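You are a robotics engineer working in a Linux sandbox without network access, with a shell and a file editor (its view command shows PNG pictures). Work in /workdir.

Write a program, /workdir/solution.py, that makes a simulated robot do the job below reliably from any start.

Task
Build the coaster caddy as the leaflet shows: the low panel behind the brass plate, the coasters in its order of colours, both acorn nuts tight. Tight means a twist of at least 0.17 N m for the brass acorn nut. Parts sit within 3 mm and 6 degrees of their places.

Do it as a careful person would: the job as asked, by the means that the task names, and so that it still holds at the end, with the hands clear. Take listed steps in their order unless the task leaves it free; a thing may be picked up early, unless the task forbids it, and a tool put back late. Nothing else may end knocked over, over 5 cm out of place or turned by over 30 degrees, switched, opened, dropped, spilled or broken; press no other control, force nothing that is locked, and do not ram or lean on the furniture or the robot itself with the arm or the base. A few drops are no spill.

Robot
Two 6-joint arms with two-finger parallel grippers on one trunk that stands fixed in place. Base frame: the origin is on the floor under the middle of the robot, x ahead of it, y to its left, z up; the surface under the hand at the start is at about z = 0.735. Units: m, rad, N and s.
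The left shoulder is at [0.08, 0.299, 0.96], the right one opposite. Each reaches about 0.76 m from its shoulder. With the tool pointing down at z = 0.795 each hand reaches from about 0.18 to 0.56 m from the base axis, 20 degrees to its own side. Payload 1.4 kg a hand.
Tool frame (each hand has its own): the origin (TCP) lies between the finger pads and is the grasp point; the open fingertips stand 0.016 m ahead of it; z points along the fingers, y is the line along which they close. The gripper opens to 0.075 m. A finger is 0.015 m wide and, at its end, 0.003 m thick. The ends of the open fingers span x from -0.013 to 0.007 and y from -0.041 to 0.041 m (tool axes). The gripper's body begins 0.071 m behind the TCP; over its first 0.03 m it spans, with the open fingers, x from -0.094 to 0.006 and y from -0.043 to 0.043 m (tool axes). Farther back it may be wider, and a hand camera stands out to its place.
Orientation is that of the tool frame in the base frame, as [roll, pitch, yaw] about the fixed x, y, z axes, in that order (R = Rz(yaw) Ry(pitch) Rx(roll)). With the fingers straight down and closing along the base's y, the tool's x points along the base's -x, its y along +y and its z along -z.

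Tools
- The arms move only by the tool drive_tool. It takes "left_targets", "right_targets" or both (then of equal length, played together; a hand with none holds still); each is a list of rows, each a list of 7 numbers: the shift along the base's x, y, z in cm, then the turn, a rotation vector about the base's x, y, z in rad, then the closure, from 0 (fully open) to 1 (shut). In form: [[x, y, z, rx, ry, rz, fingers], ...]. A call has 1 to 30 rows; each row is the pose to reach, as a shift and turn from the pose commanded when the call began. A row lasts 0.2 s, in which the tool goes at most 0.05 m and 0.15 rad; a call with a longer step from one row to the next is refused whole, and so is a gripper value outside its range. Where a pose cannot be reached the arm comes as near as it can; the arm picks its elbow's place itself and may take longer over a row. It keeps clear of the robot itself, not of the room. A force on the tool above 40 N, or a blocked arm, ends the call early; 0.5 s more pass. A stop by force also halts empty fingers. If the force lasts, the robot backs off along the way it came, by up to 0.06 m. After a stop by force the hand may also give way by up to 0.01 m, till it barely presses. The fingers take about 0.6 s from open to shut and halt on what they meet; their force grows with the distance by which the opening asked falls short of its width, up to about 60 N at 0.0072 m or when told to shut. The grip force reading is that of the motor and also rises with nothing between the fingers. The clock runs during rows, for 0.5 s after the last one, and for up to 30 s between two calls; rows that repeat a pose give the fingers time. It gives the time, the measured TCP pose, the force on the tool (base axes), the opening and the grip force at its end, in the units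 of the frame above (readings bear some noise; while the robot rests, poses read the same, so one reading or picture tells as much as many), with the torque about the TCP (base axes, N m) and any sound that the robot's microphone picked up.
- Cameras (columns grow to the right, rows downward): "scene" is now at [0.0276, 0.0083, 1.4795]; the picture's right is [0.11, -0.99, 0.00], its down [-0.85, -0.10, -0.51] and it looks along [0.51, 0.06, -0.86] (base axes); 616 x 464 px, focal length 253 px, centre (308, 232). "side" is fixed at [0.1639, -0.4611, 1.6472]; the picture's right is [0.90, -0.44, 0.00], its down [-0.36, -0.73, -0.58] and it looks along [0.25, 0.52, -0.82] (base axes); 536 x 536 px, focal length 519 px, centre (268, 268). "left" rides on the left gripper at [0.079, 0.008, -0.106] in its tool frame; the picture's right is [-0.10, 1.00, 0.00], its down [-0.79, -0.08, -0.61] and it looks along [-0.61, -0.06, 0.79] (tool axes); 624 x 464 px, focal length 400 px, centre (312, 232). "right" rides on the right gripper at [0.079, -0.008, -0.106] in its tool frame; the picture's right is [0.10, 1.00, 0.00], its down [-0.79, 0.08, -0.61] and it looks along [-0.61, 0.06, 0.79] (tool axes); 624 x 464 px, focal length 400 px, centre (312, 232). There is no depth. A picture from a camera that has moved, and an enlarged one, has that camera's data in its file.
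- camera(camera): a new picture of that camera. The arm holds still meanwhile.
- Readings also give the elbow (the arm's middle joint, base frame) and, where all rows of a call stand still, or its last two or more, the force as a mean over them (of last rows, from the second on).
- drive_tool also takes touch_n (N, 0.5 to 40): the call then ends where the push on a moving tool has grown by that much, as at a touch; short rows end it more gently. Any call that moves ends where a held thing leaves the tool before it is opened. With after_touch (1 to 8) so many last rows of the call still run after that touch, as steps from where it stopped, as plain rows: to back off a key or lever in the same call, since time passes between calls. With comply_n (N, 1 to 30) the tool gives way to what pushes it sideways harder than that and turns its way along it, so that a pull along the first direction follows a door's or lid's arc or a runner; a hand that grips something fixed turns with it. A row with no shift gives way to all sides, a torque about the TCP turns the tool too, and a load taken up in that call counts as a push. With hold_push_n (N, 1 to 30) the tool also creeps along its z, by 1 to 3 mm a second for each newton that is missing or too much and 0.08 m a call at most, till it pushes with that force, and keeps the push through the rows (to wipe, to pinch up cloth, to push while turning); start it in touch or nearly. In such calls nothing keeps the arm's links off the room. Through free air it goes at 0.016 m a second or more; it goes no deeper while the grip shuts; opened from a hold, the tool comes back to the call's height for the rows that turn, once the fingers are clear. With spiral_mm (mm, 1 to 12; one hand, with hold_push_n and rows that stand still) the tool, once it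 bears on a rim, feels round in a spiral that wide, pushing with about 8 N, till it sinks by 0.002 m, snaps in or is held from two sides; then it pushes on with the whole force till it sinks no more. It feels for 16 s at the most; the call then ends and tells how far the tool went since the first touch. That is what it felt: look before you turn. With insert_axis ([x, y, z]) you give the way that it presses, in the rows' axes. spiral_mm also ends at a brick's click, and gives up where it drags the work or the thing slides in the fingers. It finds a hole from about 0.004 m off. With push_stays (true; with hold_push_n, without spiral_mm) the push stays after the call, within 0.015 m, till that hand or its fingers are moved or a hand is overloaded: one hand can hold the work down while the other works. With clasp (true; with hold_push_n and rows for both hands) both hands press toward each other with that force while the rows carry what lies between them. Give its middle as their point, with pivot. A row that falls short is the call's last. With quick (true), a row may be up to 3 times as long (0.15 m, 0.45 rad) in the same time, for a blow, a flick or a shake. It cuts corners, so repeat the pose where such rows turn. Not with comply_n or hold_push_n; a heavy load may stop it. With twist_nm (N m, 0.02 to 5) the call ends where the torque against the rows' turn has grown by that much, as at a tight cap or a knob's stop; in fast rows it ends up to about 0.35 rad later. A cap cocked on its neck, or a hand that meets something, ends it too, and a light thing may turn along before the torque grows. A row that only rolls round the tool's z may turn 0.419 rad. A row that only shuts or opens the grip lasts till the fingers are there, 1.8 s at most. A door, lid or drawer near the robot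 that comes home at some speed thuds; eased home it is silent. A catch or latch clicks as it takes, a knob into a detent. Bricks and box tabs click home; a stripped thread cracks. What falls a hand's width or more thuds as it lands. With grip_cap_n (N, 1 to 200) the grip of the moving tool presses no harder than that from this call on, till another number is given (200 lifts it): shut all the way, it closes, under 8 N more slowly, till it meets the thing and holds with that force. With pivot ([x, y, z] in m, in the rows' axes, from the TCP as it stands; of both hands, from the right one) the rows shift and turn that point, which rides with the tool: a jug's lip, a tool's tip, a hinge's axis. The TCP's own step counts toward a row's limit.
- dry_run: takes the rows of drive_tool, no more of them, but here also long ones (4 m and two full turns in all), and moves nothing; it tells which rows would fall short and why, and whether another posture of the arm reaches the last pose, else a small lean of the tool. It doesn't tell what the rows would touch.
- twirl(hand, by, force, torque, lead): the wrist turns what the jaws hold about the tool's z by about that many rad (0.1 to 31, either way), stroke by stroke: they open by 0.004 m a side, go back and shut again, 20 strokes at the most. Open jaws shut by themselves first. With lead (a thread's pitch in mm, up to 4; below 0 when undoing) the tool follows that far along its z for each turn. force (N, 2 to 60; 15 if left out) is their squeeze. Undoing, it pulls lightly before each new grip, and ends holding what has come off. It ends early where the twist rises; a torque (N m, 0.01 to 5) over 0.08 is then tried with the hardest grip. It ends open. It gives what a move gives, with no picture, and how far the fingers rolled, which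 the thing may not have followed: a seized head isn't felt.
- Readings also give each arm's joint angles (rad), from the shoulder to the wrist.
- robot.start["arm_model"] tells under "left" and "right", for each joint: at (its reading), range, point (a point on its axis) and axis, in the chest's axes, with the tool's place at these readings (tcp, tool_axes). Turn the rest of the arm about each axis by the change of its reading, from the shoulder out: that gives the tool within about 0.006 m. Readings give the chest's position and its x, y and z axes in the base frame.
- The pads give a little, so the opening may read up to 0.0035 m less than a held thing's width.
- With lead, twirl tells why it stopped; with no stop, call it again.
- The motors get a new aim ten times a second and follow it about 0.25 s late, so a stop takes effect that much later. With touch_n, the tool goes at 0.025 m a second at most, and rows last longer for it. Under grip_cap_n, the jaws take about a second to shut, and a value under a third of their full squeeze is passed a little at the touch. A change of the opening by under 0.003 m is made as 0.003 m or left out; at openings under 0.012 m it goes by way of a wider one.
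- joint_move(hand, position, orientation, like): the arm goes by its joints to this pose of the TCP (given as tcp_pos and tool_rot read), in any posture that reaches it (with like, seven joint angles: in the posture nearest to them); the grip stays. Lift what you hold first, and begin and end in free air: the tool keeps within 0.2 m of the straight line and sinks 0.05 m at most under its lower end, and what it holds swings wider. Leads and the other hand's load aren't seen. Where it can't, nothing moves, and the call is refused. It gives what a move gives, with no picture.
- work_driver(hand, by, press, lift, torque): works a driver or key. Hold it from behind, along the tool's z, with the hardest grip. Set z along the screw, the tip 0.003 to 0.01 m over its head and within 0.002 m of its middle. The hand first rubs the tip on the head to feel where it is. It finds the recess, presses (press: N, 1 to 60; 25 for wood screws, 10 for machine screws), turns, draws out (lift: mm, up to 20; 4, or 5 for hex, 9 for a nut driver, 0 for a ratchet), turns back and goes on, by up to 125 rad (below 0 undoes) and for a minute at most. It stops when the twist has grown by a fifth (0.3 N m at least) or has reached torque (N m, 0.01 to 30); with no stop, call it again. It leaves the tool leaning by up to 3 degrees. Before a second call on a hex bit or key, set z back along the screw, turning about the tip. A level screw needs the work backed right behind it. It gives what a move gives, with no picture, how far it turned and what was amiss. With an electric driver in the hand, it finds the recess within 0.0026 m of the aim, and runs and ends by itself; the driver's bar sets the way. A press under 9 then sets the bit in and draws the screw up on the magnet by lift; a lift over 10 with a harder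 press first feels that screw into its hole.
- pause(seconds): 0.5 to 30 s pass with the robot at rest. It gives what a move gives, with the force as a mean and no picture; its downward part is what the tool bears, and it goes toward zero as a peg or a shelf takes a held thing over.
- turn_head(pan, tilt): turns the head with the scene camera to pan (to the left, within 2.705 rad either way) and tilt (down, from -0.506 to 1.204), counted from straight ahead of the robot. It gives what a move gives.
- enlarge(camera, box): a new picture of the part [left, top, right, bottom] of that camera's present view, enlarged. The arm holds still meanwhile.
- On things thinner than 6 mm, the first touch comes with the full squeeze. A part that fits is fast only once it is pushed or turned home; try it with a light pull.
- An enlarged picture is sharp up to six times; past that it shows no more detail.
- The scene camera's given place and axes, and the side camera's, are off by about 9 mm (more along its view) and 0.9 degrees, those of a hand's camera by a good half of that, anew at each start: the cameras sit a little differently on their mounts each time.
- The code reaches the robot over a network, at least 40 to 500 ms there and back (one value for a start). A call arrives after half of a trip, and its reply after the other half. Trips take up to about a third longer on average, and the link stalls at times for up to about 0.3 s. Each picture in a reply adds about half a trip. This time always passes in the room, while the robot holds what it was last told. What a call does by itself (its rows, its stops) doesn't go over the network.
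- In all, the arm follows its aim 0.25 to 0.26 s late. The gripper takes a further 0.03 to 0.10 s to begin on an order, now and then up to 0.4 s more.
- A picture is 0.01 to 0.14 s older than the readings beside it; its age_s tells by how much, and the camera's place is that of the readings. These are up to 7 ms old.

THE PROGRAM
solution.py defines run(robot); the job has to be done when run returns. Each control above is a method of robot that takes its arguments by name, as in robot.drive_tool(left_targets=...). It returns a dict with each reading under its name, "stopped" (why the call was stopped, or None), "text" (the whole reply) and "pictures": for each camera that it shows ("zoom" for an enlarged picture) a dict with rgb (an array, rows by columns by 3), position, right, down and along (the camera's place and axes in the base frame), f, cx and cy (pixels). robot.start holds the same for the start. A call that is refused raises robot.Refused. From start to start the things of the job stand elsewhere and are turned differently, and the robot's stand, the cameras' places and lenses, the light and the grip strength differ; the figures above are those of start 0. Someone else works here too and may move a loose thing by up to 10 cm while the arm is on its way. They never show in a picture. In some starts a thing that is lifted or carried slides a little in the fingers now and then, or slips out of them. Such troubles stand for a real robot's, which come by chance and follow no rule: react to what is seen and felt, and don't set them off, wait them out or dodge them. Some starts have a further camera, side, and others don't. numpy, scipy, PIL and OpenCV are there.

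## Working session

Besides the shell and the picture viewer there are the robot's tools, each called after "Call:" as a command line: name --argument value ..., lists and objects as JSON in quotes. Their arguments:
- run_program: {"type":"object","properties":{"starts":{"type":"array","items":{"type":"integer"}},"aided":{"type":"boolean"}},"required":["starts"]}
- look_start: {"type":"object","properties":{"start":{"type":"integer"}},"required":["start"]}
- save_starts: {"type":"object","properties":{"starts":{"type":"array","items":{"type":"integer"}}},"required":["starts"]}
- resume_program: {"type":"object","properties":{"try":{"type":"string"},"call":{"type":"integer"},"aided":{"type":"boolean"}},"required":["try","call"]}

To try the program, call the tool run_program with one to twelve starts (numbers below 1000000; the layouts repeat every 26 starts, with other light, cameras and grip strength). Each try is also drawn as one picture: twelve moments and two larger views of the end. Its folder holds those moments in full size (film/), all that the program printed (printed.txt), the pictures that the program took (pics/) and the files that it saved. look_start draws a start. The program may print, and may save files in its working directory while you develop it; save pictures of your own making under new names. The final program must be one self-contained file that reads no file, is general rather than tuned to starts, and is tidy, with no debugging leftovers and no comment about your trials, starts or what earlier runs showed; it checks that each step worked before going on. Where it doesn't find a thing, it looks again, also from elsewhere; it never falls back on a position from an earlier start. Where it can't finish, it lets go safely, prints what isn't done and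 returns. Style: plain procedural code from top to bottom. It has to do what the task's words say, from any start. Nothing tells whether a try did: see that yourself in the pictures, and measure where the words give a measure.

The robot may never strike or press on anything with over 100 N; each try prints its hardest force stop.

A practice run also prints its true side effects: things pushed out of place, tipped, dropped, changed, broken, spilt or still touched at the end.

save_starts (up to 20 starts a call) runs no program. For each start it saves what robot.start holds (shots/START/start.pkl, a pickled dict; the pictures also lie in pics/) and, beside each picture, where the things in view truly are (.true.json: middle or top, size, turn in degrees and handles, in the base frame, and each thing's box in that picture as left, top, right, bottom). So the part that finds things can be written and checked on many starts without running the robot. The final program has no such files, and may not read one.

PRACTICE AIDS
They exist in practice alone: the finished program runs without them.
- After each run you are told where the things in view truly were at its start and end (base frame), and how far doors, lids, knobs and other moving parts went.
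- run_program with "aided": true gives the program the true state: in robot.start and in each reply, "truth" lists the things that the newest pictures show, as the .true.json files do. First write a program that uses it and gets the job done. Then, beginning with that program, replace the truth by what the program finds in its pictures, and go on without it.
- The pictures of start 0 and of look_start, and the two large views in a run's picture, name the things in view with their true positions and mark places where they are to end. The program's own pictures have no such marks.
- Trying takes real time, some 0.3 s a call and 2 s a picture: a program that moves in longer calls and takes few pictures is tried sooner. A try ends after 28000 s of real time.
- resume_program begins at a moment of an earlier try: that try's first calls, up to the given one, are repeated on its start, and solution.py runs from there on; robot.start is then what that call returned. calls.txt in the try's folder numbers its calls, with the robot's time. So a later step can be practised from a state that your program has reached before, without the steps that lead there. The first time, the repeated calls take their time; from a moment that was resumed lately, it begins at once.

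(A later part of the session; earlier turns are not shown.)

Call:
run_program --starts '[0,2,4,17,24,5]'

```text
start 0: the program ran to its end; ended at 1253 s after 513 calls; force stops 0; side effects: none; picture: runs/015_start0/film.png
truly, at the start (base frame, m): walnut caddy end middle [0.48, -0.113, 0.806], turned 90.0 degrees; walnut caddy end middle [0.48, -0.183, 0.806], turned 90.0 degrees; tall leather panel middle [0.405, 0.302, 0.776], turned -90.0 degrees; low leather panel middle [0.35, 0.302, 0.762], turned -90.0 degrees; small burgundy coaster middle [0.49, 0.281, 0.789], turned -90.0 degrees; small green coaster middle [0.49, 0.392, 0.789], turned -90.0 degrees; small black coaster middle [0.49, 0.207, 0.789], turned -90.0 degrees; small black coaster middle [0.49, 0.318, 0.789], turned -90.0 degrees; small green coaster middle [0.49, 0.244, 0.789], turned -90.0 degrees; small burgundy coaster middle [0.49, 0.355, 0.789], turned -90.0 degrees; caddy handle middle [0.36, -0.153, 0.76], turned -90.0 degrees; brass acorn nut middle [0.435, -0.253, 0.754], turned -90.0 degrees; brass acorn nut middle [0.5, -0.253, 0.754], turned -90.0 degrees; caddy base middle [0.45, 0.057, 0.822], turned -90.0 degrees; brass letter h type middle [0.52, 0.478, 0.754], turned 0.0 degrees; caddy project board middle [0.45, 0.057, 0.752], turned -90.0 degrees
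truly, at the end (base frame, m): walnut caddy end middle [0.452, 0.152, 0.816], turned -89.0 degrees; walnut caddy end middle [0.456, -0.036, 0.816], turned 91.0 degrees; tall leather panel middle [0.504, 0.059, 0.786], turned -89.0 degrees; low leather panel middle [0.404, 0.057, 0.772], turned -89.0 degrees; small burgundy coaster middle [0.455, -0.007, 0.799], turned -89.0 degrees; small green coaster middle [0.453, 0.097, 0.799], turned -89.0 degrees; small black coaster middle [0.455, 0.045, 0.799], turned -89.0 degrees; small black coaster middle [0.454, 0.071, 0.799], turned -89.0 degrees; small green coaster middle [0.455, 0.019, 0.799], turned -89.0 degrees; small burgundy coaster middle [0.453, 0.123, 0.799], turned -89.0 degrees; caddy handle middle [0.454, 0.057, 0.885], turned -89.0 degrees; brass acorn nut middle [0.455, -0.036, 0.901], turned -116.0 degrees; brass acorn nut middle [0.343, 0.047, 0.754], turned -91.0 degrees; brass letter h type middle [0.52, 0.478, 0.754], turned 0.0 degrees; brass letter y type middle [0.52, 0.538, 0.754], turned 87.0 degrees; brass star type middle [0.52, 0.597, 0.754], turned -86.0 degrees
Stopped: no hand can take the left nut to its place.
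Not done: left nut

start 2: the program ran to its end; ended at 1015 s after 426 calls; force stops 0; side effects: none; picture: runs/015_start2/film.png
truly, at the start (base frame, m): walnut caddy end middle [0.53, -0.213, 0.806], turned 90.0 degrees; walnut caddy end middle [0.53, -0.283, 0.806], turned 90.0 degrees; tall leather panel middle [0.455, 0.202, 0.776], turned -90.0 degrees; low leather panel middle [0.4, 0.202, 0.762], turned -90.0 degrees; small burgundy coaster middle [0.54, 0.181, 0.789], turned -90.0 degrees; small green coaster middle [0.54, 0.292, 0.789], turned -90.0 degrees; small black coaster middle [0.54, 0.107, 0.789], turned -90.0 degrees; small black coaster middle [0.54, 0.218, 0.789], turned -90.0 degrees; small green coaster middle [0.54, 0.144, 0.789], turned -90.0 degrees; small burgundy coaster middle [0.54, 0.255, 0.789], turned -90.0 degrees; caddy handle middle [0.41, -0.253, 0.76], turned -90.0 degrees; brass acorn nut middle [0.473, -0.358, 0.754], turned 165.0 degrees; brass acorn nut middle [0.55, -0.353, 0.754], turned -90.0 degrees; caddy base middle [0.5, -0.043, 0.822], turned -90.0 degrees; caddy project board middle [0.5, -0.043, 0.752], turned -90.0 degrees; brass letter y type middle [0.57, 0.438, 0.754], turned 87.0 degrees
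truly, at the end (base frame, m): walnut caddy end middle [0.494, 0.046, 0.816], turned -90.0 degrees; walnut caddy end middle [0.493, -0.141, 0.816], turned 90.0 degrees; tall leather panel middle [0.545, -0.048, 0.786], turned -90.0 degrees; low leather panel middle [0.443, -0.047, 0.772], turned -90.0 degrees; small burgundy coaster middle [0.493, -0.113, 0.799], turned -90.0 degrees; small green coaster middle [0.493, -0.009, 0.799], turned -90.0 degrees; small black coaster middle [0.493, -0.061, 0.799], turned -90.0 degrees; small black coaster middle [0.495, -0.035, 0.799], turned -90.0 degrees; small green coaster middle [0.494, -0.087, 0.799], turned -90.0 degrees; small burgundy coaster middle [0.495, 0.017, 0.799], turned -90.0 degrees; caddy handle middle [0.493, -0.048, 0.885], turned -90.0 degrees; brass acorn nut middle [0.473, -0.358, 0.754], turned 165.0 degrees; brass acorn nut middle [0.387, -0.024, 0.754], turned -88.0 degrees; brass letter y type middle [0.57, 0.438, 0.754], turned 87.0 degrees; brass letter h type middle [0.57, 0.378, 0.754], turned 0.0 degrees; brass star type middle [0.57, 0.497, 0.754], turned -86.0 degrees
Stopped: no hand can take the right nut to its place.
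Not done: right nut, left nut

start 4: the program ran to its end; ended at 1652 s after 804 calls; force stops 4, the hardest at 52 N; side effects: none; picture: runs/015_start4/film.png
truly, at the start (base frame, m): walnut caddy end middle [0.53, -0.263, 0.806], turned 90.0 degrees; walnut caddy end middle [0.53, -0.333, 0.806], turned 90.0 degrees; tall leather panel middle [0.455, 0.152, 0.776], turned -90.0 degrees; low leather panel middle [0.4, 0.152, 0.762], turned -90.0 degrees; small burgundy coaster middle [0.54, 0.131, 0.789], turned -90.0 degrees; small green coaster middle [0.54, 0.242, 0.789], turned -90.0 degrees; small black coaster middle [0.54, 0.057, 0.789], turned -90.0 degrees; small black coaster middle [0.54, 0.168, 0.789], turned -90.0 degrees; small green coaster middle [0.54, 0.094, 0.789], turned -90.0 degrees; small burgundy coaster middle [0.54, 0.205, 0.789], turned -90.0 degrees; caddy handle middle [0.41, -0.303, 0.76], turned -90.0 degrees; brass acorn nut middle [0.485, -0.403, 0.754], turned -90.0 degrees; brass acorn nut middle [0.55, -0.403, 0.754], turned -90.0 degrees; caddy base middle [0.5, -0.093, 0.822], turned -90.0 degrees; caddy project board middle [0.5, -0.093, 0.752], turned -90.0 degrees; brass star type middle [0.57, 0.447, 0.754], turned -86.0 degrees
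truly, at the end (base frame, m): walnut caddy end middle [0.444, 0.05, 0.816], turned -110.0 degrees; walnut caddy end middle [0.381, -0.127, 0.816], turned 71.0 degrees; tall leather panel middle [0.461, -0.055, 0.786], turned -109.0 degrees; low leather panel middle [0.365, -0.02, 0.772], turned -109.0 degrees; small burgundy coaster middle [0.389, -0.099, 0.799], turned -110.0 degrees; small green coaster middle [0.423, -0.001, 0.799], turned -110.0 degrees; small black coaster middle [0.405, -0.05, 0.799], turned -110.0 degrees; small black coaster middle [0.414, -0.025, 0.799], turned -110.0 degrees; small green coaster middle [0.397, -0.074, 0.799], turned -109.0 degrees; small burgundy coaster middle [0.431, 0.024, 0.799], turned -110.0 degrees; caddy handle middle [0.413, -0.039, 0.885], turned -110.0 degrees; brass acorn nut middle [0.381, -0.127, 0.901], turned -139.0 degrees; brass acorn nut middle [0.443, 0.049, 0.907], turned -19.0 degrees; brass star type middle [0.57, 0.447, 0.754], turned -86.0 degrees; brass letter y type middle [0.57, 0.388, 0.754], turned 87.0 degrees; brass letter s type middle [0.57, 0.507, 0.754], turned 2.0 degrees
Stopped: the left nut is nowhere to be seen standing on the board.
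Not done: left nut

start 17: the program ran to its end; ended at 1200 s after 613 calls; force stops 0; side effects: caddy finial0 is still touched; picture: runs/015_start17/film.png
truly, at the start (base frame, m): walnut caddy end middle [0.53, -0.163, 0.806], turned 90.0 degrees; walnut caddy end middle [0.53, -0.233, 0.806], turned 90.0 degrees; tall leather panel middle [0.455, 0.252, 0.776], turned -90.0 degrees; low leather panel middle [0.4, 0.252, 0.762], turned -90.0 degrees; small burgundy coaster middle [0.54, 0.231, 0.789], turned -90.0 degrees; small green coaster middle [0.54, 0.342, 0.789], turned -90.0 degrees; small black coaster middle [0.54, 0.157, 0.789], turned -90.0 degrees; small black coaster middle [0.54, 0.268, 0.789], turned -90.0 degrees; small green coaster middle [0.54, 0.194, 0.789], turned -90.0 degrees; small burgundy coaster middle [0.54, 0.305, 0.789], turned -90.0 degrees; caddy handle middle [0.41, -0.203, 0.76], turned -90.0 degrees; brass acorn nut middle [0.47, -0.322, 0.754], turned -148.0 degrees; brass acorn nut middle [0.545, -0.32, 0.754], turned -123.0 degrees; brass letter y type middle [0.57, 0.488, 0.754], turned 87.0 degrees; brass star type middle [0.57, 0.547, 0.754], turned -86.0 degrees; brass letter h type middle [0.57, 0.428, 0.754], turned 0.0 degrees
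truly, at the end (base frame, m): walnut caddy end middle [0.513, 0.092, 0.816], turned -87.0 degrees; walnut caddy end middle [0.518, -0.095, 0.816], turned 92.0 degrees; tall leather panel middle [0.567, 0.0, 0.786], turned -88.0 degrees; low leather panel middle [0.465, -0.003, 0.772], turned -88.0 degrees; small burgundy coaster middle [0.518, -0.066, 0.799], turned -88.0 degrees; small green coaster middle [0.518, 0.035, 0.799], turned -88.0 degrees; small black coaster middle [0.517, -0.014, 0.799], turned -88.0 degrees; small black coaster middle [0.518, 0.012, 0.799], turned -88.0 degrees; small green coaster middle [0.52, -0.04, 0.799], turned -88.0 degrees; small burgundy coaster middle [0.517, 0.063, 0.799], turned -88.0 degrees; caddy handle middle [0.516, -0.001, 0.885], turned -88.0 degrees; brass acorn nut middle [0.47, -0.322, 0.872], turned -148.0 degrees; brass acorn nut middle [0.518, -0.095, 0.901], turned 68.0 degrees; caddy base middle [0.515, -0.002, 0.822], turned -88.0 degrees; caddy project board middle [0.501, 0.007, 0.752], turned -90.0 degrees; brass letter h type middle [0.57, 0.428, 0.754], turned 0.0 degrees
Stopped: the left nut could neither be fitted nor put down.
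Not done: left nut

start 24: the program ran to its end; ended at 769 s after 403 calls; force stops 0; side effects: caddy finial0 is still touched; picture: runs/015_start24/film.png
truly, at the start (base frame, m): walnut caddy end middle [0.53, -0.313, 0.806], turned 90.0 degrees; walnut caddy end middle [0.53, -0.383, 0.806], turned 90.0 degrees; tall leather panel middle [0.455, 0.102, 0.776], turned -90.0 degrees; low leather panel middle [0.4, 0.102, 0.762], turned -90.0 degrees; small burgundy coaster middle [0.54, 0.081, 0.789], turned -90.0 degrees; small green coaster middle [0.54, 0.192, 0.789], turned -90.0 degrees; small black coaster middle [0.54, 0.007, 0.789], turned -90.0 degrees; small black coaster middle [0.54, 0.118, 0.789], turned -90.0 degrees; small green coaster middle [0.54, 0.044, 0.789], turned -90.0 degrees; small burgundy coaster middle [0.54, 0.155, 0.789], turned -90.0 degrees; caddy handle middle [0.41, -0.353, 0.76], turned -90.0 degrees; brass acorn nut middle [0.5, -0.452, 0.754], turned 31.0 degrees; brass acorn nut middle [0.569, -0.462, 0.754], turned 54.0 degrees; brass star type middle [0.57, 0.397, 0.754], turned -86.0 degrees; caddy base middle [0.5, -0.143, 0.822], turned -90.0 degrees; brass letter s type middle [0.57, 0.457, 0.754], turned 2.0 degrees
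truly, at the end (base frame, m): walnut caddy end middle [0.496, -0.056, 0.816], turned -92.0 degrees; walnut caddy end middle [0.488, -0.243, 0.816], turned 87.0 degrees; tall leather panel middle [0.543, -0.151, 0.786], turned -92.0 degrees; low leather panel middle [0.441, -0.147, 0.772], turned -92.0 degrees; small burgundy coaster middle [0.489, -0.214, 0.799], turned -92.0 degrees; small green coaster middle [0.494, -0.11, 0.799], turned -93.0 degrees; small black coaster middle [0.491, -0.163, 0.799], turned -93.0 degrees; small black coaster middle [0.492, -0.136, 0.799], turned -92.0 degrees; small green coaster middle [0.491, -0.188, 0.799], turned -93.0 degrees; small burgundy coaster middle [0.494, -0.084, 0.799], turned -93.0 degrees; caddy handle middle [0.492, -0.15, 0.885], turned -92.0 degrees; brass acorn nut middle [0.494, -0.24, 0.937], turned 49.0 degrees; brass acorn nut middle [0.569, -0.462, 0.754], turned 54.0 degrees; caddy base middle [0.493, -0.149, 0.822], turned -93.0 degrees; caddy project board middle [0.5, -0.143, 0.752], turned -90.0 degrees; caddy leaflet middle [0.811, -0.234, 0.868], turned -94.0 degrees
Stopped: the right nut could neither be fitted nor put down.
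Not done: right nut, left nut

start 5: the program ran to its end; ended at 1257 s after 576 calls; force stops 0; side effects: none; picture: runs/015_start5/film.png
truly, at the start (base frame, m): walnut caddy end middle [0.53, -0.213, 0.806], turned 90.0 degrees; walnut caddy end middle [0.53, -0.283, 0.806], turned 90.0 degrees; tall leather panel middle [0.455, 0.202, 0.776], turned -90.0 degrees; low leather panel middle [0.4, 0.202, 0.762], turned -90.0 degrees; small burgundy coaster middle [0.54, 0.181, 0.789], turned -90.0 degrees; small green coaster middle [0.54, 0.292, 0.789], turned -90.0 degrees; small black coaster middle [0.54, 0.107, 0.789], turned -90.0 degrees; small black coaster middle [0.54, 0.218, 0.789], turned -90.0 degrees; small green coaster middle [0.54, 0.144, 0.789], turned -90.0 degrees; small burgundy coaster middle [0.54, 0.255, 0.789], turned -90.0 degrees; caddy handle middle [0.41, -0.253, 0.76], turned -90.0 degrees; brass acorn nut middle [0.485, -0.353, 0.754], turned -90.0 degrees; brass acorn nut middle [0.55, -0.353, 0.754], turned -90.0 degrees; caddy base middle [0.5, -0.043, 0.822], turned -90.0 degrees; caddy project board middle [0.5, -0.043, 0.752], turned -90.0 degrees; brass letter y type middle [0.57, 0.438, 0.754], turned 87.0 degrees
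truly, at the end (base frame, m): walnut caddy end middle [0.487, 0.025, 0.816], turned -91.0 degrees; walnut caddy end middle [0.48, -0.162, 0.816], turned 88.0 degrees; tall leather panel middle [0.534, -0.069, 0.786], turned -92.0 degrees; low leather panel middle [0.433, -0.067, 0.772], turned -92.0 degrees; small burgundy coaster middle [0.482, -0.134, 0.799], turned -92.0 degrees; small green coaster middle [0.484, -0.03, 0.799], turned -92.0 degrees; small black coaster middle [0.482, -0.082, 0.799], turned -92.0 degrees; small black coaster middle [0.482, -0.058, 0.799], turned -92.0 degrees; small green coaster middle [0.482, -0.11, 0.799], turned -92.0 degrees; small burgundy coaster middle [0.485, -0.004, 0.799], turned -92.0 degrees; caddy handle middle [0.483, -0.069, 0.885], turned -92.0 degrees; brass acorn nut middle [0.485, -0.353, 0.754], turned -90.0 degrees; brass acorn nut middle [0.394, -0.023, 0.754], turned 2.0 degrees; caddy base middle [0.484, -0.069, 0.822], turned -92.0 degrees; caddy project board middle [0.5, -0.043, 0.752], turned -90.0 degrees; brass letter h type middle [0.57, 0.378, 0.754], turned 0.0 degrees
Stopped: the right nut did not go into its place.
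Not done: right nut, left nut
```

```bash
cd /workdir/runs; for s in 0 2 4 17 24 5; do echo == $s; grep -E "PLAN|TAKE|INSERT|ENTER False|SNAP|LOOK_FOR|FITTED|STROKES|WRENCH|TIGHT|MISPL|PUT_ASIDE|SLIDE_IN|travel failed|real " 015_start$s/trace.txt | cut -c1-150 | grep -v "TAKE.*True" | grep -vE "INSERT.*True" ; done | head -330
```

```text
== 0
[35] LOOK_FOR right nut False [   0.    0. -100.    0.    0.    0.] None
[36] LOOK_FOR right nut True [ -15.15 -310.05   -0.      0.     -0.      0.1 ] None
[37] LOOK_FOR left nut False [   0.    0. -100.    0.    0.    0.] None
[38] LOOK_FOR left nut True [  50.02 -310.02   -0.     -0.     -0.      0.03] None
[38] PLAN right end r at [  0.   0. 105.] yaw -0 pitch 45 goal [  0. -93.  10.] 0 cost 0.59 room 8.0 drop 0
[76] FITTED right end 0.31
[76] PLAN left end r at [  0.   0. 105.] yaw -0 pitch 30 goal [-108.  -10.    0.] 90 cost 0.45 room 8.0 drop 0
[92] PLAN left end l at [  0.   0. 105.] yaw 180 pitch 30 goal [ 0. 93. 10.] -180 cost 0.52 room 7.9 drop 0
[130] FITTED left end 0.6
[130] PLAN tall panel l at [ 0.  0. 58.] yaw -90 pitch 35 goal [50.  0. 10.] 0 cost 0.79 room 7.2 drop 0
[160] FITTED tall panel 1.12
[160] PLAN low panel l at [ 0.  0. 33.] yaw -90 pitch 10 goal [-51.  -0.  10.] 0 cost 1.41 room 5.1 drop 6
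[190] FITTED low panel 1.96
[190] PLAN first black coaster l at [ 0.  0. 81.] yaw -0 pitch 20 goal [ -0. -13.  10.] 0 cost 0.47 room 8.0 drop 0
[214] FITTED first black coaster 0.84
[214] PLAN second black coaster l at [ 0.  0. 81.] yaw -0 pitch 15 goal [-0. 13. 10.] 0 cost 0.48 room 8.0 drop 0
[241] FITTED second black coaster 0.24
[241] PLAN first green coaster l at [ 0.  0. 81.] yaw -0 pitch 35 goal [ -0. -39.  10.] 0 cost 0.47 room 8.0 drop 0
[267] FITTED first green coaster 0.21
[267] PLAN second green coaster l at [ 0.  0. 81.] yaw -0 pitch 15 goal [-1. 39. 10.] 0 cost 0.51 room 7.5 drop 0
[293] FITTED second green coaster 0.45
[293] PLAN first burgundy coaster l at [-30.   0.  81.] yaw -0 pitch 50 goal [ -0. -65.  10.] 0 cost 1.71 room 5.7 drop 0
[318] FITTED first burgundy coaster 0.75
[318] PLAN second burgundy coaster l at [-30.   0.  81.] yaw -0 pitch 55 goal [-1. 65. 10.] 0 cost 1.71 room 5.8 drop 0
[342] FITTED second burgundy coaster 0.25
[342] PLAN handle l at [ 0.  0. 14.] yaw -90 pitch 35 goal [ -0.  -0. 135.] 0 cost 0.49 room 8.0 drop 0
[367] FITTED handle 1.02
[367] PLAN right nut r at [-3. -6. 18.] yaw 60 pitch 35 goal [ -0. -94. 153.] 0 cost 0.67 room 7.9 drop 0
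[395] FITTED right nut 0.9
[395] STROKES ('right', 20, np.float64(35.0), 135)
[492] WRENCH True
[495] TIGHT right nut
[495] PLAN left nut r at [-4. -3. 19.] yaw 40 pitch 25 goal [-108.  -10.    0.] 0 cost 0.53 room 8.0 drop 0
[511] PLAN left nut NONE
[513] real 3095 {'drive_tool': (313, 2506), 'turn_head': (1, 2), 'camera': (133, 214), 'enlarge': (66, 112)} cpu 236
== 2
[34] SNAP right nut [-99.67 167.6    0.    -0.     0.     0.  ]
[34] LOOK_FOR right nut False [   0.    0. -100.    0.    0.    0.] None
[35] LOOK_FOR right nut True [  49.9  -309.94   -0.      0.     -0.      0.09] None
[36] LOOK_FOR left nut False [   0.    0. -100.    0.    0.    0.] None
[37] LOOK_FOR left nut True [ -27.11 -314.93   -0.     -0.     -0.     -0.02] None
[37] PLAN right end r at [  0.   0. 105.] yaw -0 pitch 40 goal [ -0. -93.  10.] -0 cost 0.52 room 8.0 drop 0
[68] FITTED right end 0.26
[68] PLAN left end r at [  0.   0. 105.] yaw -0 pitch 30 goal [-108.   20.    0.] 90 cost 0.45 room 8.0 drop 0
[84] PLAN left end l at [  0.   0. 105.] yaw 180 pitch 45 goal [ 0. 93. 10.] 180 cost 0.69 room 8.0 drop 0
[121] FITTED left end 0.23
[121] PLAN tall panel l at [ 0.  0. 58.] yaw -90 pitch 15 goal [-108.   50.    0.] 0 cost 0.33 room 8.0 drop 0
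[136] PLAN tall panel r at [ 0.  0. 58.] yaw 90 pitch 50 goal [49.  1. 10.] 1 cost 1.71 room 5.3 drop 0
[166] FITTED tall panel 0.76
[166] PLAN low panel r at [ 0.  0. 33.] yaw 90 pitch 50 goal [-52.  -0.  10.] 1 cost 1.41 room 4.7 drop 0
[197] FITTED low panel 0.81
[197] PLAN first black coaster r at [-20.   0.  81.] yaw -0 pitch 55 goal [ -2. -12.  10.] 1 cost 1.20 room 8.0 drop 0
[224] FITTED first black coaster 0.39
[224] PLAN second black coaster l at [ 0.  0. 81.] yaw -0 pitch 40 goal [-2. 14. 10.] 1 cost 0.97 room 6.4 drop 0
[251] FITTED second black coaster 1.64
[251] PLAN first green coaster l at [-10.   0.  81.] yaw -0 pitch 45 goal [ -1. -38.  10.] 1 cost 1.46 room 5.7 drop 0
[276] FITTED first green coaster 0.59
[276] PLAN second green coaster l at [ 0.  0. 81.] yaw -0 pitch 35 goal [-2. 40. 10.] 1 cost 0.73 room 7.4 drop 0
[301] FITTED second green coaster 1.14
[301] PLAN first burgundy coaster l at [-30.   0.  81.] yaw -0 pitch 55 goal [ -1. -64.  10.] 1 cost 2.31 room 4.7 drop 0
[326] FITTED first burgundy coaster 0.69
[326] PLAN second burgundy coaster l at [-30.   0.  81.] yaw -0 pitch 50 goal [-3. 66. 10.] 1 cost 1.72 room 5.6 drop 0
[351] FITTED second burgundy coaster 0.51
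[351] PLAN handle r at [ 0.  0. 14.] yaw -90 pitch -30 goal [ -2.   1. 135.] 1 cost 0.71 room 8.0 drop 0
[378] FITTED handle 0.77
[378] PLAN right nut r at [-5. -2. 19.] yaw 20 pitch 25 goal [ -0. -92. 153.] 21 cost 0.64 room 7.7 drop 0
[400] SNAP right grip [-1.69  0.03  1.43 -0.01 11.26  0.  ]
[401] INSERT right nut False [-1.34 -0.78 32.08 -3.21  8.75  0.34]
[415] SNAP right grip [-4.05  0.06  3.41 -0.01 21.7  -0.  ]
[416] INSERT right nut False [-1.26 -2.16 32.81 -6.54 16.35 -0.95]
[420] SNAP right grip [-5.12  0.06  6.14 -0.01 10.41 -0.  ]
[424] PUT_ASIDE True
[424] PLAN right nut NONE
[426] real 2281 {'drive_tool': (240, 1627), 'turn_head': (1, 2), 'camera': (118, 247), 'enlarge': (67, 157)} cpu 221
== 4
[35] LOOK_FOR right nut False [   0.    0. -100.    0.    0.    0.] None
[36] LOOK_FOR right nut True [ -15.14 -309.99   -0.     -0.      0.     -0.08] None
[37] SNAP left nut [-99.12 168.07  -0.     0.    -0.    -0.  ]
[37] LOOK_FOR left nut False [   0.    0. -100.    0.    0.    0.] None
[38] LOOK_FOR left nut True [  49.9  -310.03   -0.     -0.     -0.     -0.02] None
[38] PLAN right end r at [  0.   0. 105.] yaw -0 pitch 35 goal [ -0. -93.  10.] -0 cost 0.52 room 7.8 drop 0
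[74] FITTED right end 0.63
[74] PLAN left end r at [  0.   0. 105.] yaw -0 pitch 30 goal [-108.   50.    0.] 90 cost 0.44 room 8.0 drop 0
[87] LOOK_FOR left end True [  25.55 -169.86   -0.     -0.02    0.03    0.38] None
[87] PLAN left end r at [  0.   0. 105.] yaw -0 pitch 20 goal [-108.   50.    0.] 90 cost 0.45 room 8.0 drop 0
[103] PLAN left end l at [  0.   0. 105.] yaw 180 pitch 50 goal [ 0. 93. 10.] 180 cost 0.84 room 7.5 drop 0
[137] SNAP left grip [-15.67   0.08  -7.81   0.05   7.01   0.11]
[142] SNAP left grip [-26.91   0.22 -14.38   0.05   6.9    0.22]
[142] SLIDE_IN failed
[143] INSERT left end False [ 25.73  -5.75 142.84  -1.75  -6.07  -1.81]
[148] SNAP left grip [-21.41   0.11 -16.68   0.16  -0.63   0.25]
[149] LOOK_FOR base True [-9.79  5.57 -0.01 -0.07 -0.03  4.59] None
[149] INSERT left end False [-14.45   0.56 159.76  -1.35   5.26  -4.02]
[157] PUT_ASIDE True
[157] PLAN left end l at [  0.   0. 105.] yaw 180 pitch 40 goal [-17.  99.  10.] -175 cost 0.95 room 8.0 drop 0
[194] FITTED left end 0.49
[194] PLAN tall panel l at [ 0.  0. 58.] yaw -90 pitch 25 goal [-108.   50.    0.] 0 cost 0.38 room 8.0 drop 0
[210] PLAN tall panel r at [ 0.  0. 58.] yaw 90 pitch 50 goal [40. 10. 10.] 5 cost 1.28 room 7.9 drop 0
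[242] FITTED tall panel 0.79
[242] PLAN low panel l at [ 0.  0. 33.] yaw -90 pitch 30 goal [-61.   2.  10.] 5 cost 1.72 room 5.1 drop 6
[274] FITTED low panel 1.2
[274] PLAN first black coaster r at [30.  0. 81.] yaw -0 pitch 45 goal [-9. -7. 10.] 5 cost 5.21 room 2.1 drop 0
[279] TAKE first black coaster False
[282] LOOK_FOR first black coaster True [ 39.57 149.89  -0.     0.02  -0.     0.02] None
[282] PLAN first black coaster r at [-30.   0.  81.] yaw -0 pitch 55 goal [-9. -7. 10.] 5 cost 3.27 room 2.8 drop 0
[309] FITTED first black coaster 0.34
[309] PLAN second black coaster l at [-10.   0.  81.] yaw -0 pitch 45 goal [-11.  18.  10.] 5 cost 1.61 room 4.9 drop 0
[335] FITTED second black coaster 0.65
[335] PLAN first green coaster r at [-30.   0.  81.] yaw -0 pitch 55 goal [ -7. -33.  10.] 5 cost 1.70 room 7.0 drop 0
[340] TAKE first green coaster False
[343] LOOK_FOR first green coaster True [ 39.57 186.83  -0.    -0.06  -0.01   0.07] None
[343] PLAN first green coaster l at [-30.   0.  81.] yaw -0 pitch 55 goal [ -7. -33.  10.] 5 cost 1.90 room 8.0 drop 0
[449] ENTER False
[450] INSERT first green coaster False [ -5.75   0.45 112.06   0.09   4.95   0.08]
[478] FITTED first green coaster 1.69
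[478] PLAN second green coaster l at [ 0.  0. 81.] yaw -0 pitch 40 goal [-13.  45.  10.] 5 cost 1.20 room 5.9 drop 0
[495] SNAP left grip [-0.68  0.19 -0.57  0.25  0.31 -0.05]
[503] FITTED second green coaster 0.93
[503] PLAN first burgundy coaster r at [-30.   0.  81.] yaw -0 pitch 55 goal [ -5. -59.  10.] 5 cost 2.08 room 6.6 drop 0
[508] SNAP first burgundy coaster [ 51.95 224.46  -0.01   0.51  -0.01  -1.34]
[508] TAKE first burgundy coaster False
[511] LOOK_FOR first burgundy coaster True [ 40.07 224.06  -0.    -0.01   0.     0.01] None
[511] PLAN first burgundy coaster r at [-20.   0.  81.] yaw -0 pitch 55 goal [ -5. -59.  10.] 5 cost 2.28 room 4.9 drop 0
[539] FITTED first burgundy coaster 0.64
[539] PLAN second burgundy coaster l at [-30.   0.  81.] yaw -0 pitch 55 goal [-15.  70.  10.] 5 cost 1.85 room 5.5 drop 0
[566] FITTED second burgundy coaster 0.52
[566] PLAN handle r at [ 0.  0. 14.] yaw -90 pitch -25 goal [-10.   6. 135.] 5 cost 0.50 room 8.0 drop 0
[580] LOOK_FOR handle True [ -87.   -210.03   10.      0.09   -0.06   -7.67] None
[580] PLAN handle r at [ 0.  0. 14.] yaw -90 pitch -15 goal [-10.   6. 135.] 5 cost 0.54 room 8.0 drop 0
[606] FITTED handle 0.59
[606] PLAN right nut r at [-4. -3. 19.] yaw 40 pitch 25 goal [ -2. -87. 153.] 5 cost 0.59 room 8.0 drop 0
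[630] INSERT right nut False [-1.55 -0.07 32.93  0.04 -0.42 -0.15]
[639] SNAP right grip [-1.25 -0.03 -1.23 -0.    6.57  0.  ]
[644] SNAP right grip [-0.26  0.04  0.86 -0.    6.41 -0.  ]
[650] FITTED right nut 0.75
[650] STROKES ('right', 20, np.float64(15.0), 135)
[749] WRENCH True
[752] TIGHT right nut
[752] PLAN left nut r at [-6.  2. 18.] yaw -20 pitch 35 goal [-18.  95. 153.] 84 cost 0.90 room 7.0 drop 0
[774] SNAP right grip [-1.87  0.02  1.18 -0.    9.16 -0.  ]
[775] INSERT left nut False [-12.2   10.31  21.22   6.27  11.44  -0.5 ]
[781] LOOK_FOR base False [-12.78   2.62  -0.01   0.01  -0.03   3.86] None
[781] INSERT left nut False [-10.98   3.24  19.23   1.92   2.66  -2.29]
[783] travel failed right [-118.33   23.75   63.68]
[785] travel failed right [-111.75    9.67   63.68]
[787] travel failed right [-118.33  -36.25   63.68]
[789] travel failed right [-111.75  -50.33   63.68]
[791] travel failed right [-118.33   83.75   63.68]
[797] SNAP left nut [ 178.78 -250.18    0.01    0.      0.01   -0.02]
[797] SNAP left nut [ 178.96 -192.26   -0.     -0.     -0.     -0.02]
[797] SNAP left nut [ 178.84 -162.72   -0.     -0.      0.     -0.02]
[797] SNAP left nut [ 178.99 -222.03    0.01    0.      0.01   -0.02]
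[797] LOOK_FOR left nut False [  49.9  -310.03   -0.     -0.     -0.     -0.02] None
[798] SNAP left nut [ 179.02 -244.78    0.01   -0.      0.01   -0.02]
[798] SNAP left nut [ 178.95 -185.11    0.01    0.      0.01   -0.02]
[798] LOOK_FOR left nut False [  49.9  -310.03   -0.     -0.     -0.     -0.02] None
[799] LOOK_FOR left nut False [  49.9  -310.03   -0.     -0.     -0.     -0.02] None
[801] SNAP left nut [178.56  90.08   0.01  -0.     0.01  -0.01]
[801] SNAP left nut [178.67  28.68   0.01  -0.     0.01  -0.02]
[801] LOOK_FOR left nut False [  49.9  -310.03   -0.     -0.     -0.     -0.02] None
[803] LOOK_FOR left nut False [  49.9  -310.03   -0.     -0.     -0.     -0.02] None
[803] travel failed right [  13.83 -466.26  190.27]
[804] travel failed left [ -92.6  -237.47  189.92]
[804] travel failed left [ -97.28 -372.55  189.92]
[804] travel failed left [  13.88 -154.23  189.92]
[804] real 3950 {'drive_tool': (452, 3003), 'turn_head': (1, 2), 'camera': (197, 243), 'enlarge': (111, 148), 'pause': (43, 125)} cpu 403
== 17
[33] LOOK_FOR right nut False [   0.    0. -100.    0.    0.    0.] None
[34] LOOK_FOR right nut True [  44.91 -327.02   -0.      0.     -0.      0.15] None
[35] SNAP left nut [-99.08 171.1   -0.    -0.    -0.     0.02]
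[35] LOOK_FOR left nut False [   0.    0. -100.    0.    0.    0.] None
[36] LOOK_FOR left nut True [ -30.1  -328.96   -0.      0.     -0.      0.02] None
[36] PLAN right end r at [  0.   0. 105.] yaw -0 pitch 45 goal [ -0. -93.  10.] 0 cost 0.57 room 7.9 drop 0
[69] FITTED right end 0.41
[69] PLAN left end r at [  0.   0. 105.] yaw -0 pitch 30 goal [-108.  -10.    0.] 90 cost 0.46 room 8.0 drop 0
[86] PLAN left end l at [  0.   0. 105.] yaw 180 pitch 45 goal [-0. 93. 10.] 180 cost 0.76 room 7.3 drop 0
[123] FITTED left end 0.68
[123] PLAN tall panel l at [ 0.  0. 58.] yaw -90 pitch 15 goal [-108.   50.    0.] 0 cost 0.31 room 8.0 drop 0
[138] PLAN tall panel r at [ 0. 15. 58.] yaw 90 pitch 55 goal [50. -0. 10.] 0 cost 1.71 room 5.3 drop 0
[169] FITTED tall panel 1.3
[169] PLAN low panel l at [ 0.  0. 33.] yaw -90 pitch 30 goal [-51.   0.  10.] -0 cost 1.56 room 5.1 drop 6
[194] FITTED low panel 0.85
[194] PLAN first black coaster l at [-20.   0.  81.] yaw -0 pitch 55 goal [ -0. -13.  10.] 0 cost 0.98 room 7.9 drop 0
[207] SNAP left grip [  0.09  -0.01 -11.98   0.06 -10.64  -0.08]
[257] ENTER False
[258] INSERT first black coaster False [ 11.07   6.9  118.1    0.91  -2.92   1.19]
[273] PLAN first black coaster r at [ 0.  0. 81.] yaw -0 pitch 45 goal [ 14. -10.  10.] 1 cost 0.55 room 8.0 drop 0
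[279] SNAP first black coaster [ 10.89 -19.98   9.13  -8.64   0.08   0.94]
[300] FITTED first black coaster 0.85
[300] PLAN second black coaster l at [ 0.  0. 81.] yaw -0 pitch 40 goal [17. 12. 10.] 2 cost 0.99 room 6.3 drop 0
[324] FITTED second black coaster 1.35
[324] PLAN first green coaster l at [-10.   0.  81.] yaw -0 pitch 45 goal [ 19. -41.  10.] 2 cost 1.26 room 6.3 drop 0
[345] FITTED first green coaster 1.02
[345] PLAN second green coaster l at [ 0.  0. 81.] yaw -0 pitch 35 goal [16. 38. 10.] 2 cost 1.01 room 6.1 drop 0
[368] FITTED second green coaster 1.23
[368] PLAN first burgundy coaster l at [-30.   0.  81.] yaw -0 pitch 55 goal [ 20. -66.  10.] 3 cost 2.31 room 4.6 drop 0
[388] FITTED first burgundy coaster 0.6
[388] PLAN second burgundy coaster l at [-30.   0.  81.] yaw -0 pitch 55 goal [15. 64. 10.] 2 cost 1.69 room 6.0 drop 0
[408] FITTED second burgundy coaster 1.1
[408] PLAN handle r at [ 0.  0. 14.] yaw 90 pitch 50 goal [ 18.  -1. 135.] 3 cost 0.91 room 8.0 drop 0
[435] FITTED handle 0.34
[435] PLAN right nut r at [-4. -3. 19.] yaw 40 pitch 25 goal [ 22. -95. 153.] 2 cost 0.74 room 8.0 drop 0
[456] SNAP right grip [-1.15 -0.1   1.85  0.03  8.3  -0.  ]
[457] INSERT right nut False [ 0.04 -0.38 33.72 -5.04  5.75  0.12]
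[463] LOOK_FOR base True [13.6  -8.55 -0.08  0.08  0.16  1.91] None
[463] INSERT right nut False [ 3.36  6.17 32.88  1.42 -1.51  0.35]
[472] PUT_ASIDE True
[472] PLAN right nut r at [ 5. -0. 19.] yaw 180 pitch 25 goal [  16. -101.  153.] -138 cost 0.69 room 8.0 drop 0
[500] FITTED right nut 0.53
[500] STROKES ('right', 30, np.float64(25.0), 135)
[601] WRENCH True
[604] TIGHT right nut
[604] PLAN left nut r at [-4.  3. 19.] yaw -40 pitch 25 goal [-108.  -10.    0.] 90 cost 0.51 room 8.0 drop 0
[612] PUT_ASIDE False
[613] PUT_ASIDE False
[613] real 3094 {'drive_tool': (384, 2545), 'turn_head': (1, 2), 'camera': (139, 174), 'enlarge': (89, 108)} cpu 249
== 24
[10] travel failed left [ 11.36 171.04 175.77]
[16] travel failed left [-21.52 159.21 190.5 ]
[34] LOOK_FOR right nut False [   0.    0. -100.    0.    0.    0.] None
[35] LOOK_FOR right nut True [  -0.07 -308.98    0.      0.     -0.     -0.  ] None
[36] LOOK_FOR left nut False [   0.    0. -100.    0.    0.    0.] None
[37] LOOK_FOR left nut True [  68.9  -319.15   -0.     -0.      0.     -0.  ] None
[37] PLAN right end r at [  0.   0. 105.] yaw -0 pitch 35 goal [ -0. -93.  10.] 0 cost 0.52 room 7.5 drop 0
[70] FITTED right end 0.53
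[70] PLAN left end r at [  0.   0. 105.] yaw -0 pitch 30 goal [-108.   50.    0.] 90 cost 0.45 room 8.0 drop 0
[87] PLAN left end l at [  0.   0. 105.] yaw 180 pitch 55 goal [ 0. 93. 10.] -180 cost 1.07 room 6.9 drop 0
[122] FITTED left end 0.66
[122] PLAN tall panel l at [ 0.  0. 58.] yaw -90 pitch 30 goal [-108.   50.    0.] 0 cost 0.43 room 8.0 drop 0
[138] PLAN tall panel r at [ 0.  0. 58.] yaw 90 pitch 45 goal [51. -0. 10.] 0 cost 1.66 room 8.0 drop 0
[166] FITTED tall panel 0.51
[166] PLAN low panel r at [ 0.  0. 33.] yaw 90 pitch 50 goal [-51.   0.  10.] -0 cost 1.29 room 4.7 drop 0
[190] FITTED low panel 0.75
[190] PLAN first black coaster r at [-20.   0.  81.] yaw -0 pitch 55 goal [ -0. -13.  10.] 0 cost 0.99 room 7.9 drop 0
[194] SNAP first black coaster [ 41.45 139.35  -0.25  -7.37  -0.02  -0.11]
[211] FITTED first black coaster 0.16
[211] PLAN second black coaster r at [-30.   0.  81.] yaw -0 pitch 55 goal [-0. 13. 10.] -0 cost 1.73 room 8.0 drop 0
[232] FITTED second black coaster 0.79
[232] PLAN first green coaster r at [-10.   0.  81.] yaw -0 pitch 40 goal [ -0. -39.  10.] 0 cost 1.22 room 6.3 drop 0
[253] FITTED first green coaster 1.16
[253] PLAN second green coaster l at [-30.   0.  81.] yaw -0 pitch 50 goal [-0. 39. 10.] -0 cost 1.93 room 6.0 drop 0
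[278] FITTED second green coaster 0.63
[278] PLAN first burgundy coaster r at [-30.   0.  81.] yaw -0 pitch 55 goal [ -0. -65.  10.] -0 cost 2.02 room 5.3 drop 0
[301] PLAN first burgundy coaster r at [-30.   0.  81.] yaw -0 pitch 45 goal [ -0. -65.  10.] 0 cost 2.30 room 3.7 drop 0
[321] FITTED first burgundy coaster 0.54
[321] PLAN second burgundy coaster l at [-20.   0.  81.] yaw -0 pitch 55 goal [-0. 65. 10.] -0 cost 1.74 room 4.8 drop 0
[346] FITTED second burgundy coaster 0.75
[346] PLAN handle r at [ 0.  0. 14.] yaw -90 pitch -20 goal [ -0.  -0. 135.] 0 cost 0.48 room 8.0 drop 0
[369] FITTED handle 1.2
[369] PLAN right nut r at [-5.  0. 19.] yaw -0 pitch 25 goal [  0. -94. 153.] 20 cost 0.66 room 7.4 drop 0
[386] SNAP right grip [-4.05 -0.02  0.22  0.01 14.97  0.  ]
[387] INSERT right nut False [-0.94 -1.3  31.27 -0.18 13.08 -0.1 ]
[393] SNAP right grip [-1.29  0.02 -0.14  0.    3.89 -0.  ]
[402] SNAP right grip [-0.51 -0.02 -3.82  0.01 15.6  -0.  ]
[403] INSERT right nut False [-6.36 -1.42 33.29 -0.57 13.34 -0.22]
[403] PUT_ASIDE False
[403] PUT_ASIDE False
[403] real 1789 {'drive_tool': (241, 1359), 'turn_head': (1, 2), 'camera': (91, 123), 'enlarge': (70, 94)} cpu 185
== 5
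[34] LOOK_FOR right nut False [   0.    0. -100.    0.    0.    0.] None
[35] LOOK_FOR right nut True [  49.88 -309.94    0.      0.      0.      0.09] None
[36] LOOK_FOR left nut False [   0.    0. -100.    0.    0.    0.] None
[37] LOOK_FOR left nut True [ -15.13 -309.95    0.      0.     -0.      0.01] None
[37] PLAN right end r at [  0.   0. 105.] yaw -0 pitch 40 goal [ -0. -93.  10.] -0 cost 0.51 room 8.0 drop 0
[73] FITTED right end 0.48
[73] PLAN left end r at [  0.   0. 105.] yaw -0 pitch 30 goal [-108.   20.    0.] 90 cost 0.44 room 8.0 drop 0
[90] PLAN left end l at [  0.   0. 105.] yaw 180 pitch 50 goal [-0. 93. 10.] 180 cost 0.75 room 7.6 drop 0
[136] FITTED left end 0.78
[136] PLAN tall panel l at [ 0.  0. 58.] yaw -90 pitch 20 goal [-108.   50.    0.] 0 cost 0.33 room 8.0 drop 0
[151] PLAN tall panel r at [ 0.  0. 58.] yaw 90 pitch 45 goal [51.  3. 10.] -1 cost 1.40 room 8.0 drop 0
[182] FITTED tall panel 1.09
[182] PLAN low panel r at [ 0.  0. 33.] yaw 90 pitch 50 goal [-50.   4.  10.] -1 cost 1.38 room 6.6 drop 6
[212] FITTED low panel 0.65
[212] PLAN first black coaster l at [-20.   0.  81.] yaw -0 pitch 50 goal [  0. -10.  10.] -0 cost 0.99 room 8.0 drop 0
[240] FITTED first black coaster 0.48
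[240] PLAN second black coaster l at [ 0.  0. 81.] yaw -0 pitch 40 goal [ 0. 16. 10.] -1 cost 1.01 room 6.1 drop 0
[265] FITTED second black coaster 0.74
[265] PLAN first green coaster l at [-20.   0.  81.] yaw -0 pitch 45 goal [ -0. -36.  10.] -1 cost 1.57 room 5.7 drop 0
[291] FITTED first green coaster 0.47
[291] PLAN second green coaster l at [ 0.  0. 81.] yaw -0 pitch 40 goal [ 0. 43. 10.] -0 cost 0.90 room 6.1 drop 0
[318] FITTED second green coaster 1.12
[318] PLAN first burgundy coaster l at [-30.   0.  81.] yaw -0 pitch 55 goal [ -0. -62.  10.] -1 cost 2.06 room 5.4 drop 0
[344] FITTED first burgundy coaster 0.56
[344] PLAN second burgundy coaster l at [-30.   0.  81.] yaw -0 pitch 55 goal [ 1. 69. 10.] -0 cost 1.58 room 6.5 drop 0
[371] FITTED second burgundy coaster 1.02
[371] PLAN handle r at [ 0.  0. 14.] yaw 90 pitch 45 goal [  0.   4. 135.] -0 cost 0.68 room 8.0 drop 0
[398] FITTED handle 0.27
[398] PLAN right nut r at [-5. -2. 19.] yaw 20 pitch 25 goal [ -0. -90. 153.] 20 cost 0.59 room 8.0 drop 0
[420] SNAP right grip [-3.76 -0.06  3.41  0.02 16.52  0.  ]
[421] INSERT right nut False [-0.82 -1.39 33.43 -5.6  14.85  0.31]
[426] SNAP right grip [-1.37  0.13 -0.32 -0.05  0.58  0.01]
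[435] SNAP right grip [-2.98 -0.    2.78  0.   12.58 -0.  ]
[436] INSERT right nut False [-1.28 -1.4  32.56 -4.87 11.48 -0.14]
[444] PUT_ASIDE True
[444] PLAN right nut r at [-1. -5. 19.] yaw 80 pitch 25 goal [ -3. -93. 153.] -41 cost 0.59 room 7.9 drop 0
[445] travel failed right [-108.82   15.4    49.59]
[445] TAKE right nut False
[449] LOOK_FOR right nut True [-107.33   21.05   -0.12   -0.07    0.04    0.04] None
[449] PLAN right nut r at [-2. -4. 19.] yaw 60 pitch 25 goal [ -5. -93. 153.] -21 cost 0.62 room 7.8 drop 0
[472] SNAP right grip [-2.47 -0.    2.85  0.01 16.63 -0.  ]
[473] INSERT right nut False [ -0.8   -3.35  32.44 -12.3    6.78   0.09]
[478] SNAP right grip [-1.31  0.2   0.63 -0.03  4.99  0.  ]
[479] SNAP base [-7.55 -8.7  -0.09  0.01 -0.21 -1.51]
[479] LOOK_FOR base True [-7.47 -8.86 -0.14 -0.13 -0.23 -1.61] None
[479] INSERT right nut False [ 1.41 12.63 34.85  9.94 -4.97  0.26]
[488] PUT_ASIDE True
[488] PLAN right nut r at [ 5. -2. 19.] yaw 160 pitch 25 goal [ -10. -102.  153.] -121 cost 0.58 room 7.9 drop 0
[509] SNAP right grip [-0.53  0.05  2.83 -0.01 11.24 -0.  ]
[510] INSERT right nut False [ 1.25  1.77 34.02 -2.8  -8.63  0.19]
[516] SNAP base [-14.96 -16.     0.     0.05   0.07  -4.34]
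[516] SNAP base [ -8.92 -17.    -0.03   0.03  -0.18  -3.92]
[516] LOOK_FOR base False [-10.66  -8.29  -0.15  -0.12  -0.23  -2.42] None
[516] INSERT right nut False [-2.78  2.28 34.02  0.93  3.62  0.49]
[525] PUT_ASIDE True
[525] PLAN right nut r at [ 2.  4. 19.] yaw -120 pitch 25 goal [ -16. -101.  153.] 158 cost 0.56 room 8.0 drop 0
[538] LOOK_FOR base True [-11.56 -16.49  -0.18  -0.11  -0.15  -2.29] None
[538] INSERT right nut False [ 2.39 -9.26 36.8   0.69 -0.22 -0.01]
[552] SNAP right grip [-2.45  0.01  4.19  0.01 18.29 -0.  ]
[553] INSERT right nut False [-1.69  1.24 32.27 14.74 -8.01  0.2 ]
[558] SNAP right grip [ 0.87 -0.01 -1.19  0.01  5.27 -0.  ]
[562] PUT_ASIDE True
[562] PLAN right nut r at [-5.  2. 19.] yaw -20 pitch 25 goal [ -17. -107.  153.] 58 cost 0.57 room 7.9 drop 0
[563] travel failed right [-109.46   15.54   50.16]
[563] TAKE right nut False
[566] LOOK_FOR right nut True [-106.73   20.1     0.46   -0.1    -0.04   90.26] None
[566] PLAN right nut r at [-6.  2. 18.] yaw -20 pitch 35 goal [ -17. -107.  153.] 78 cost 0.70 room 7.5 drop 0
[567] travel failed right [-108.99   13.9    50.16]
[567] TAKE right nut False
[570] LOOK_FOR right nut True [-106.68   20.06    0.46   -0.11   -0.04   90.27] None
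```

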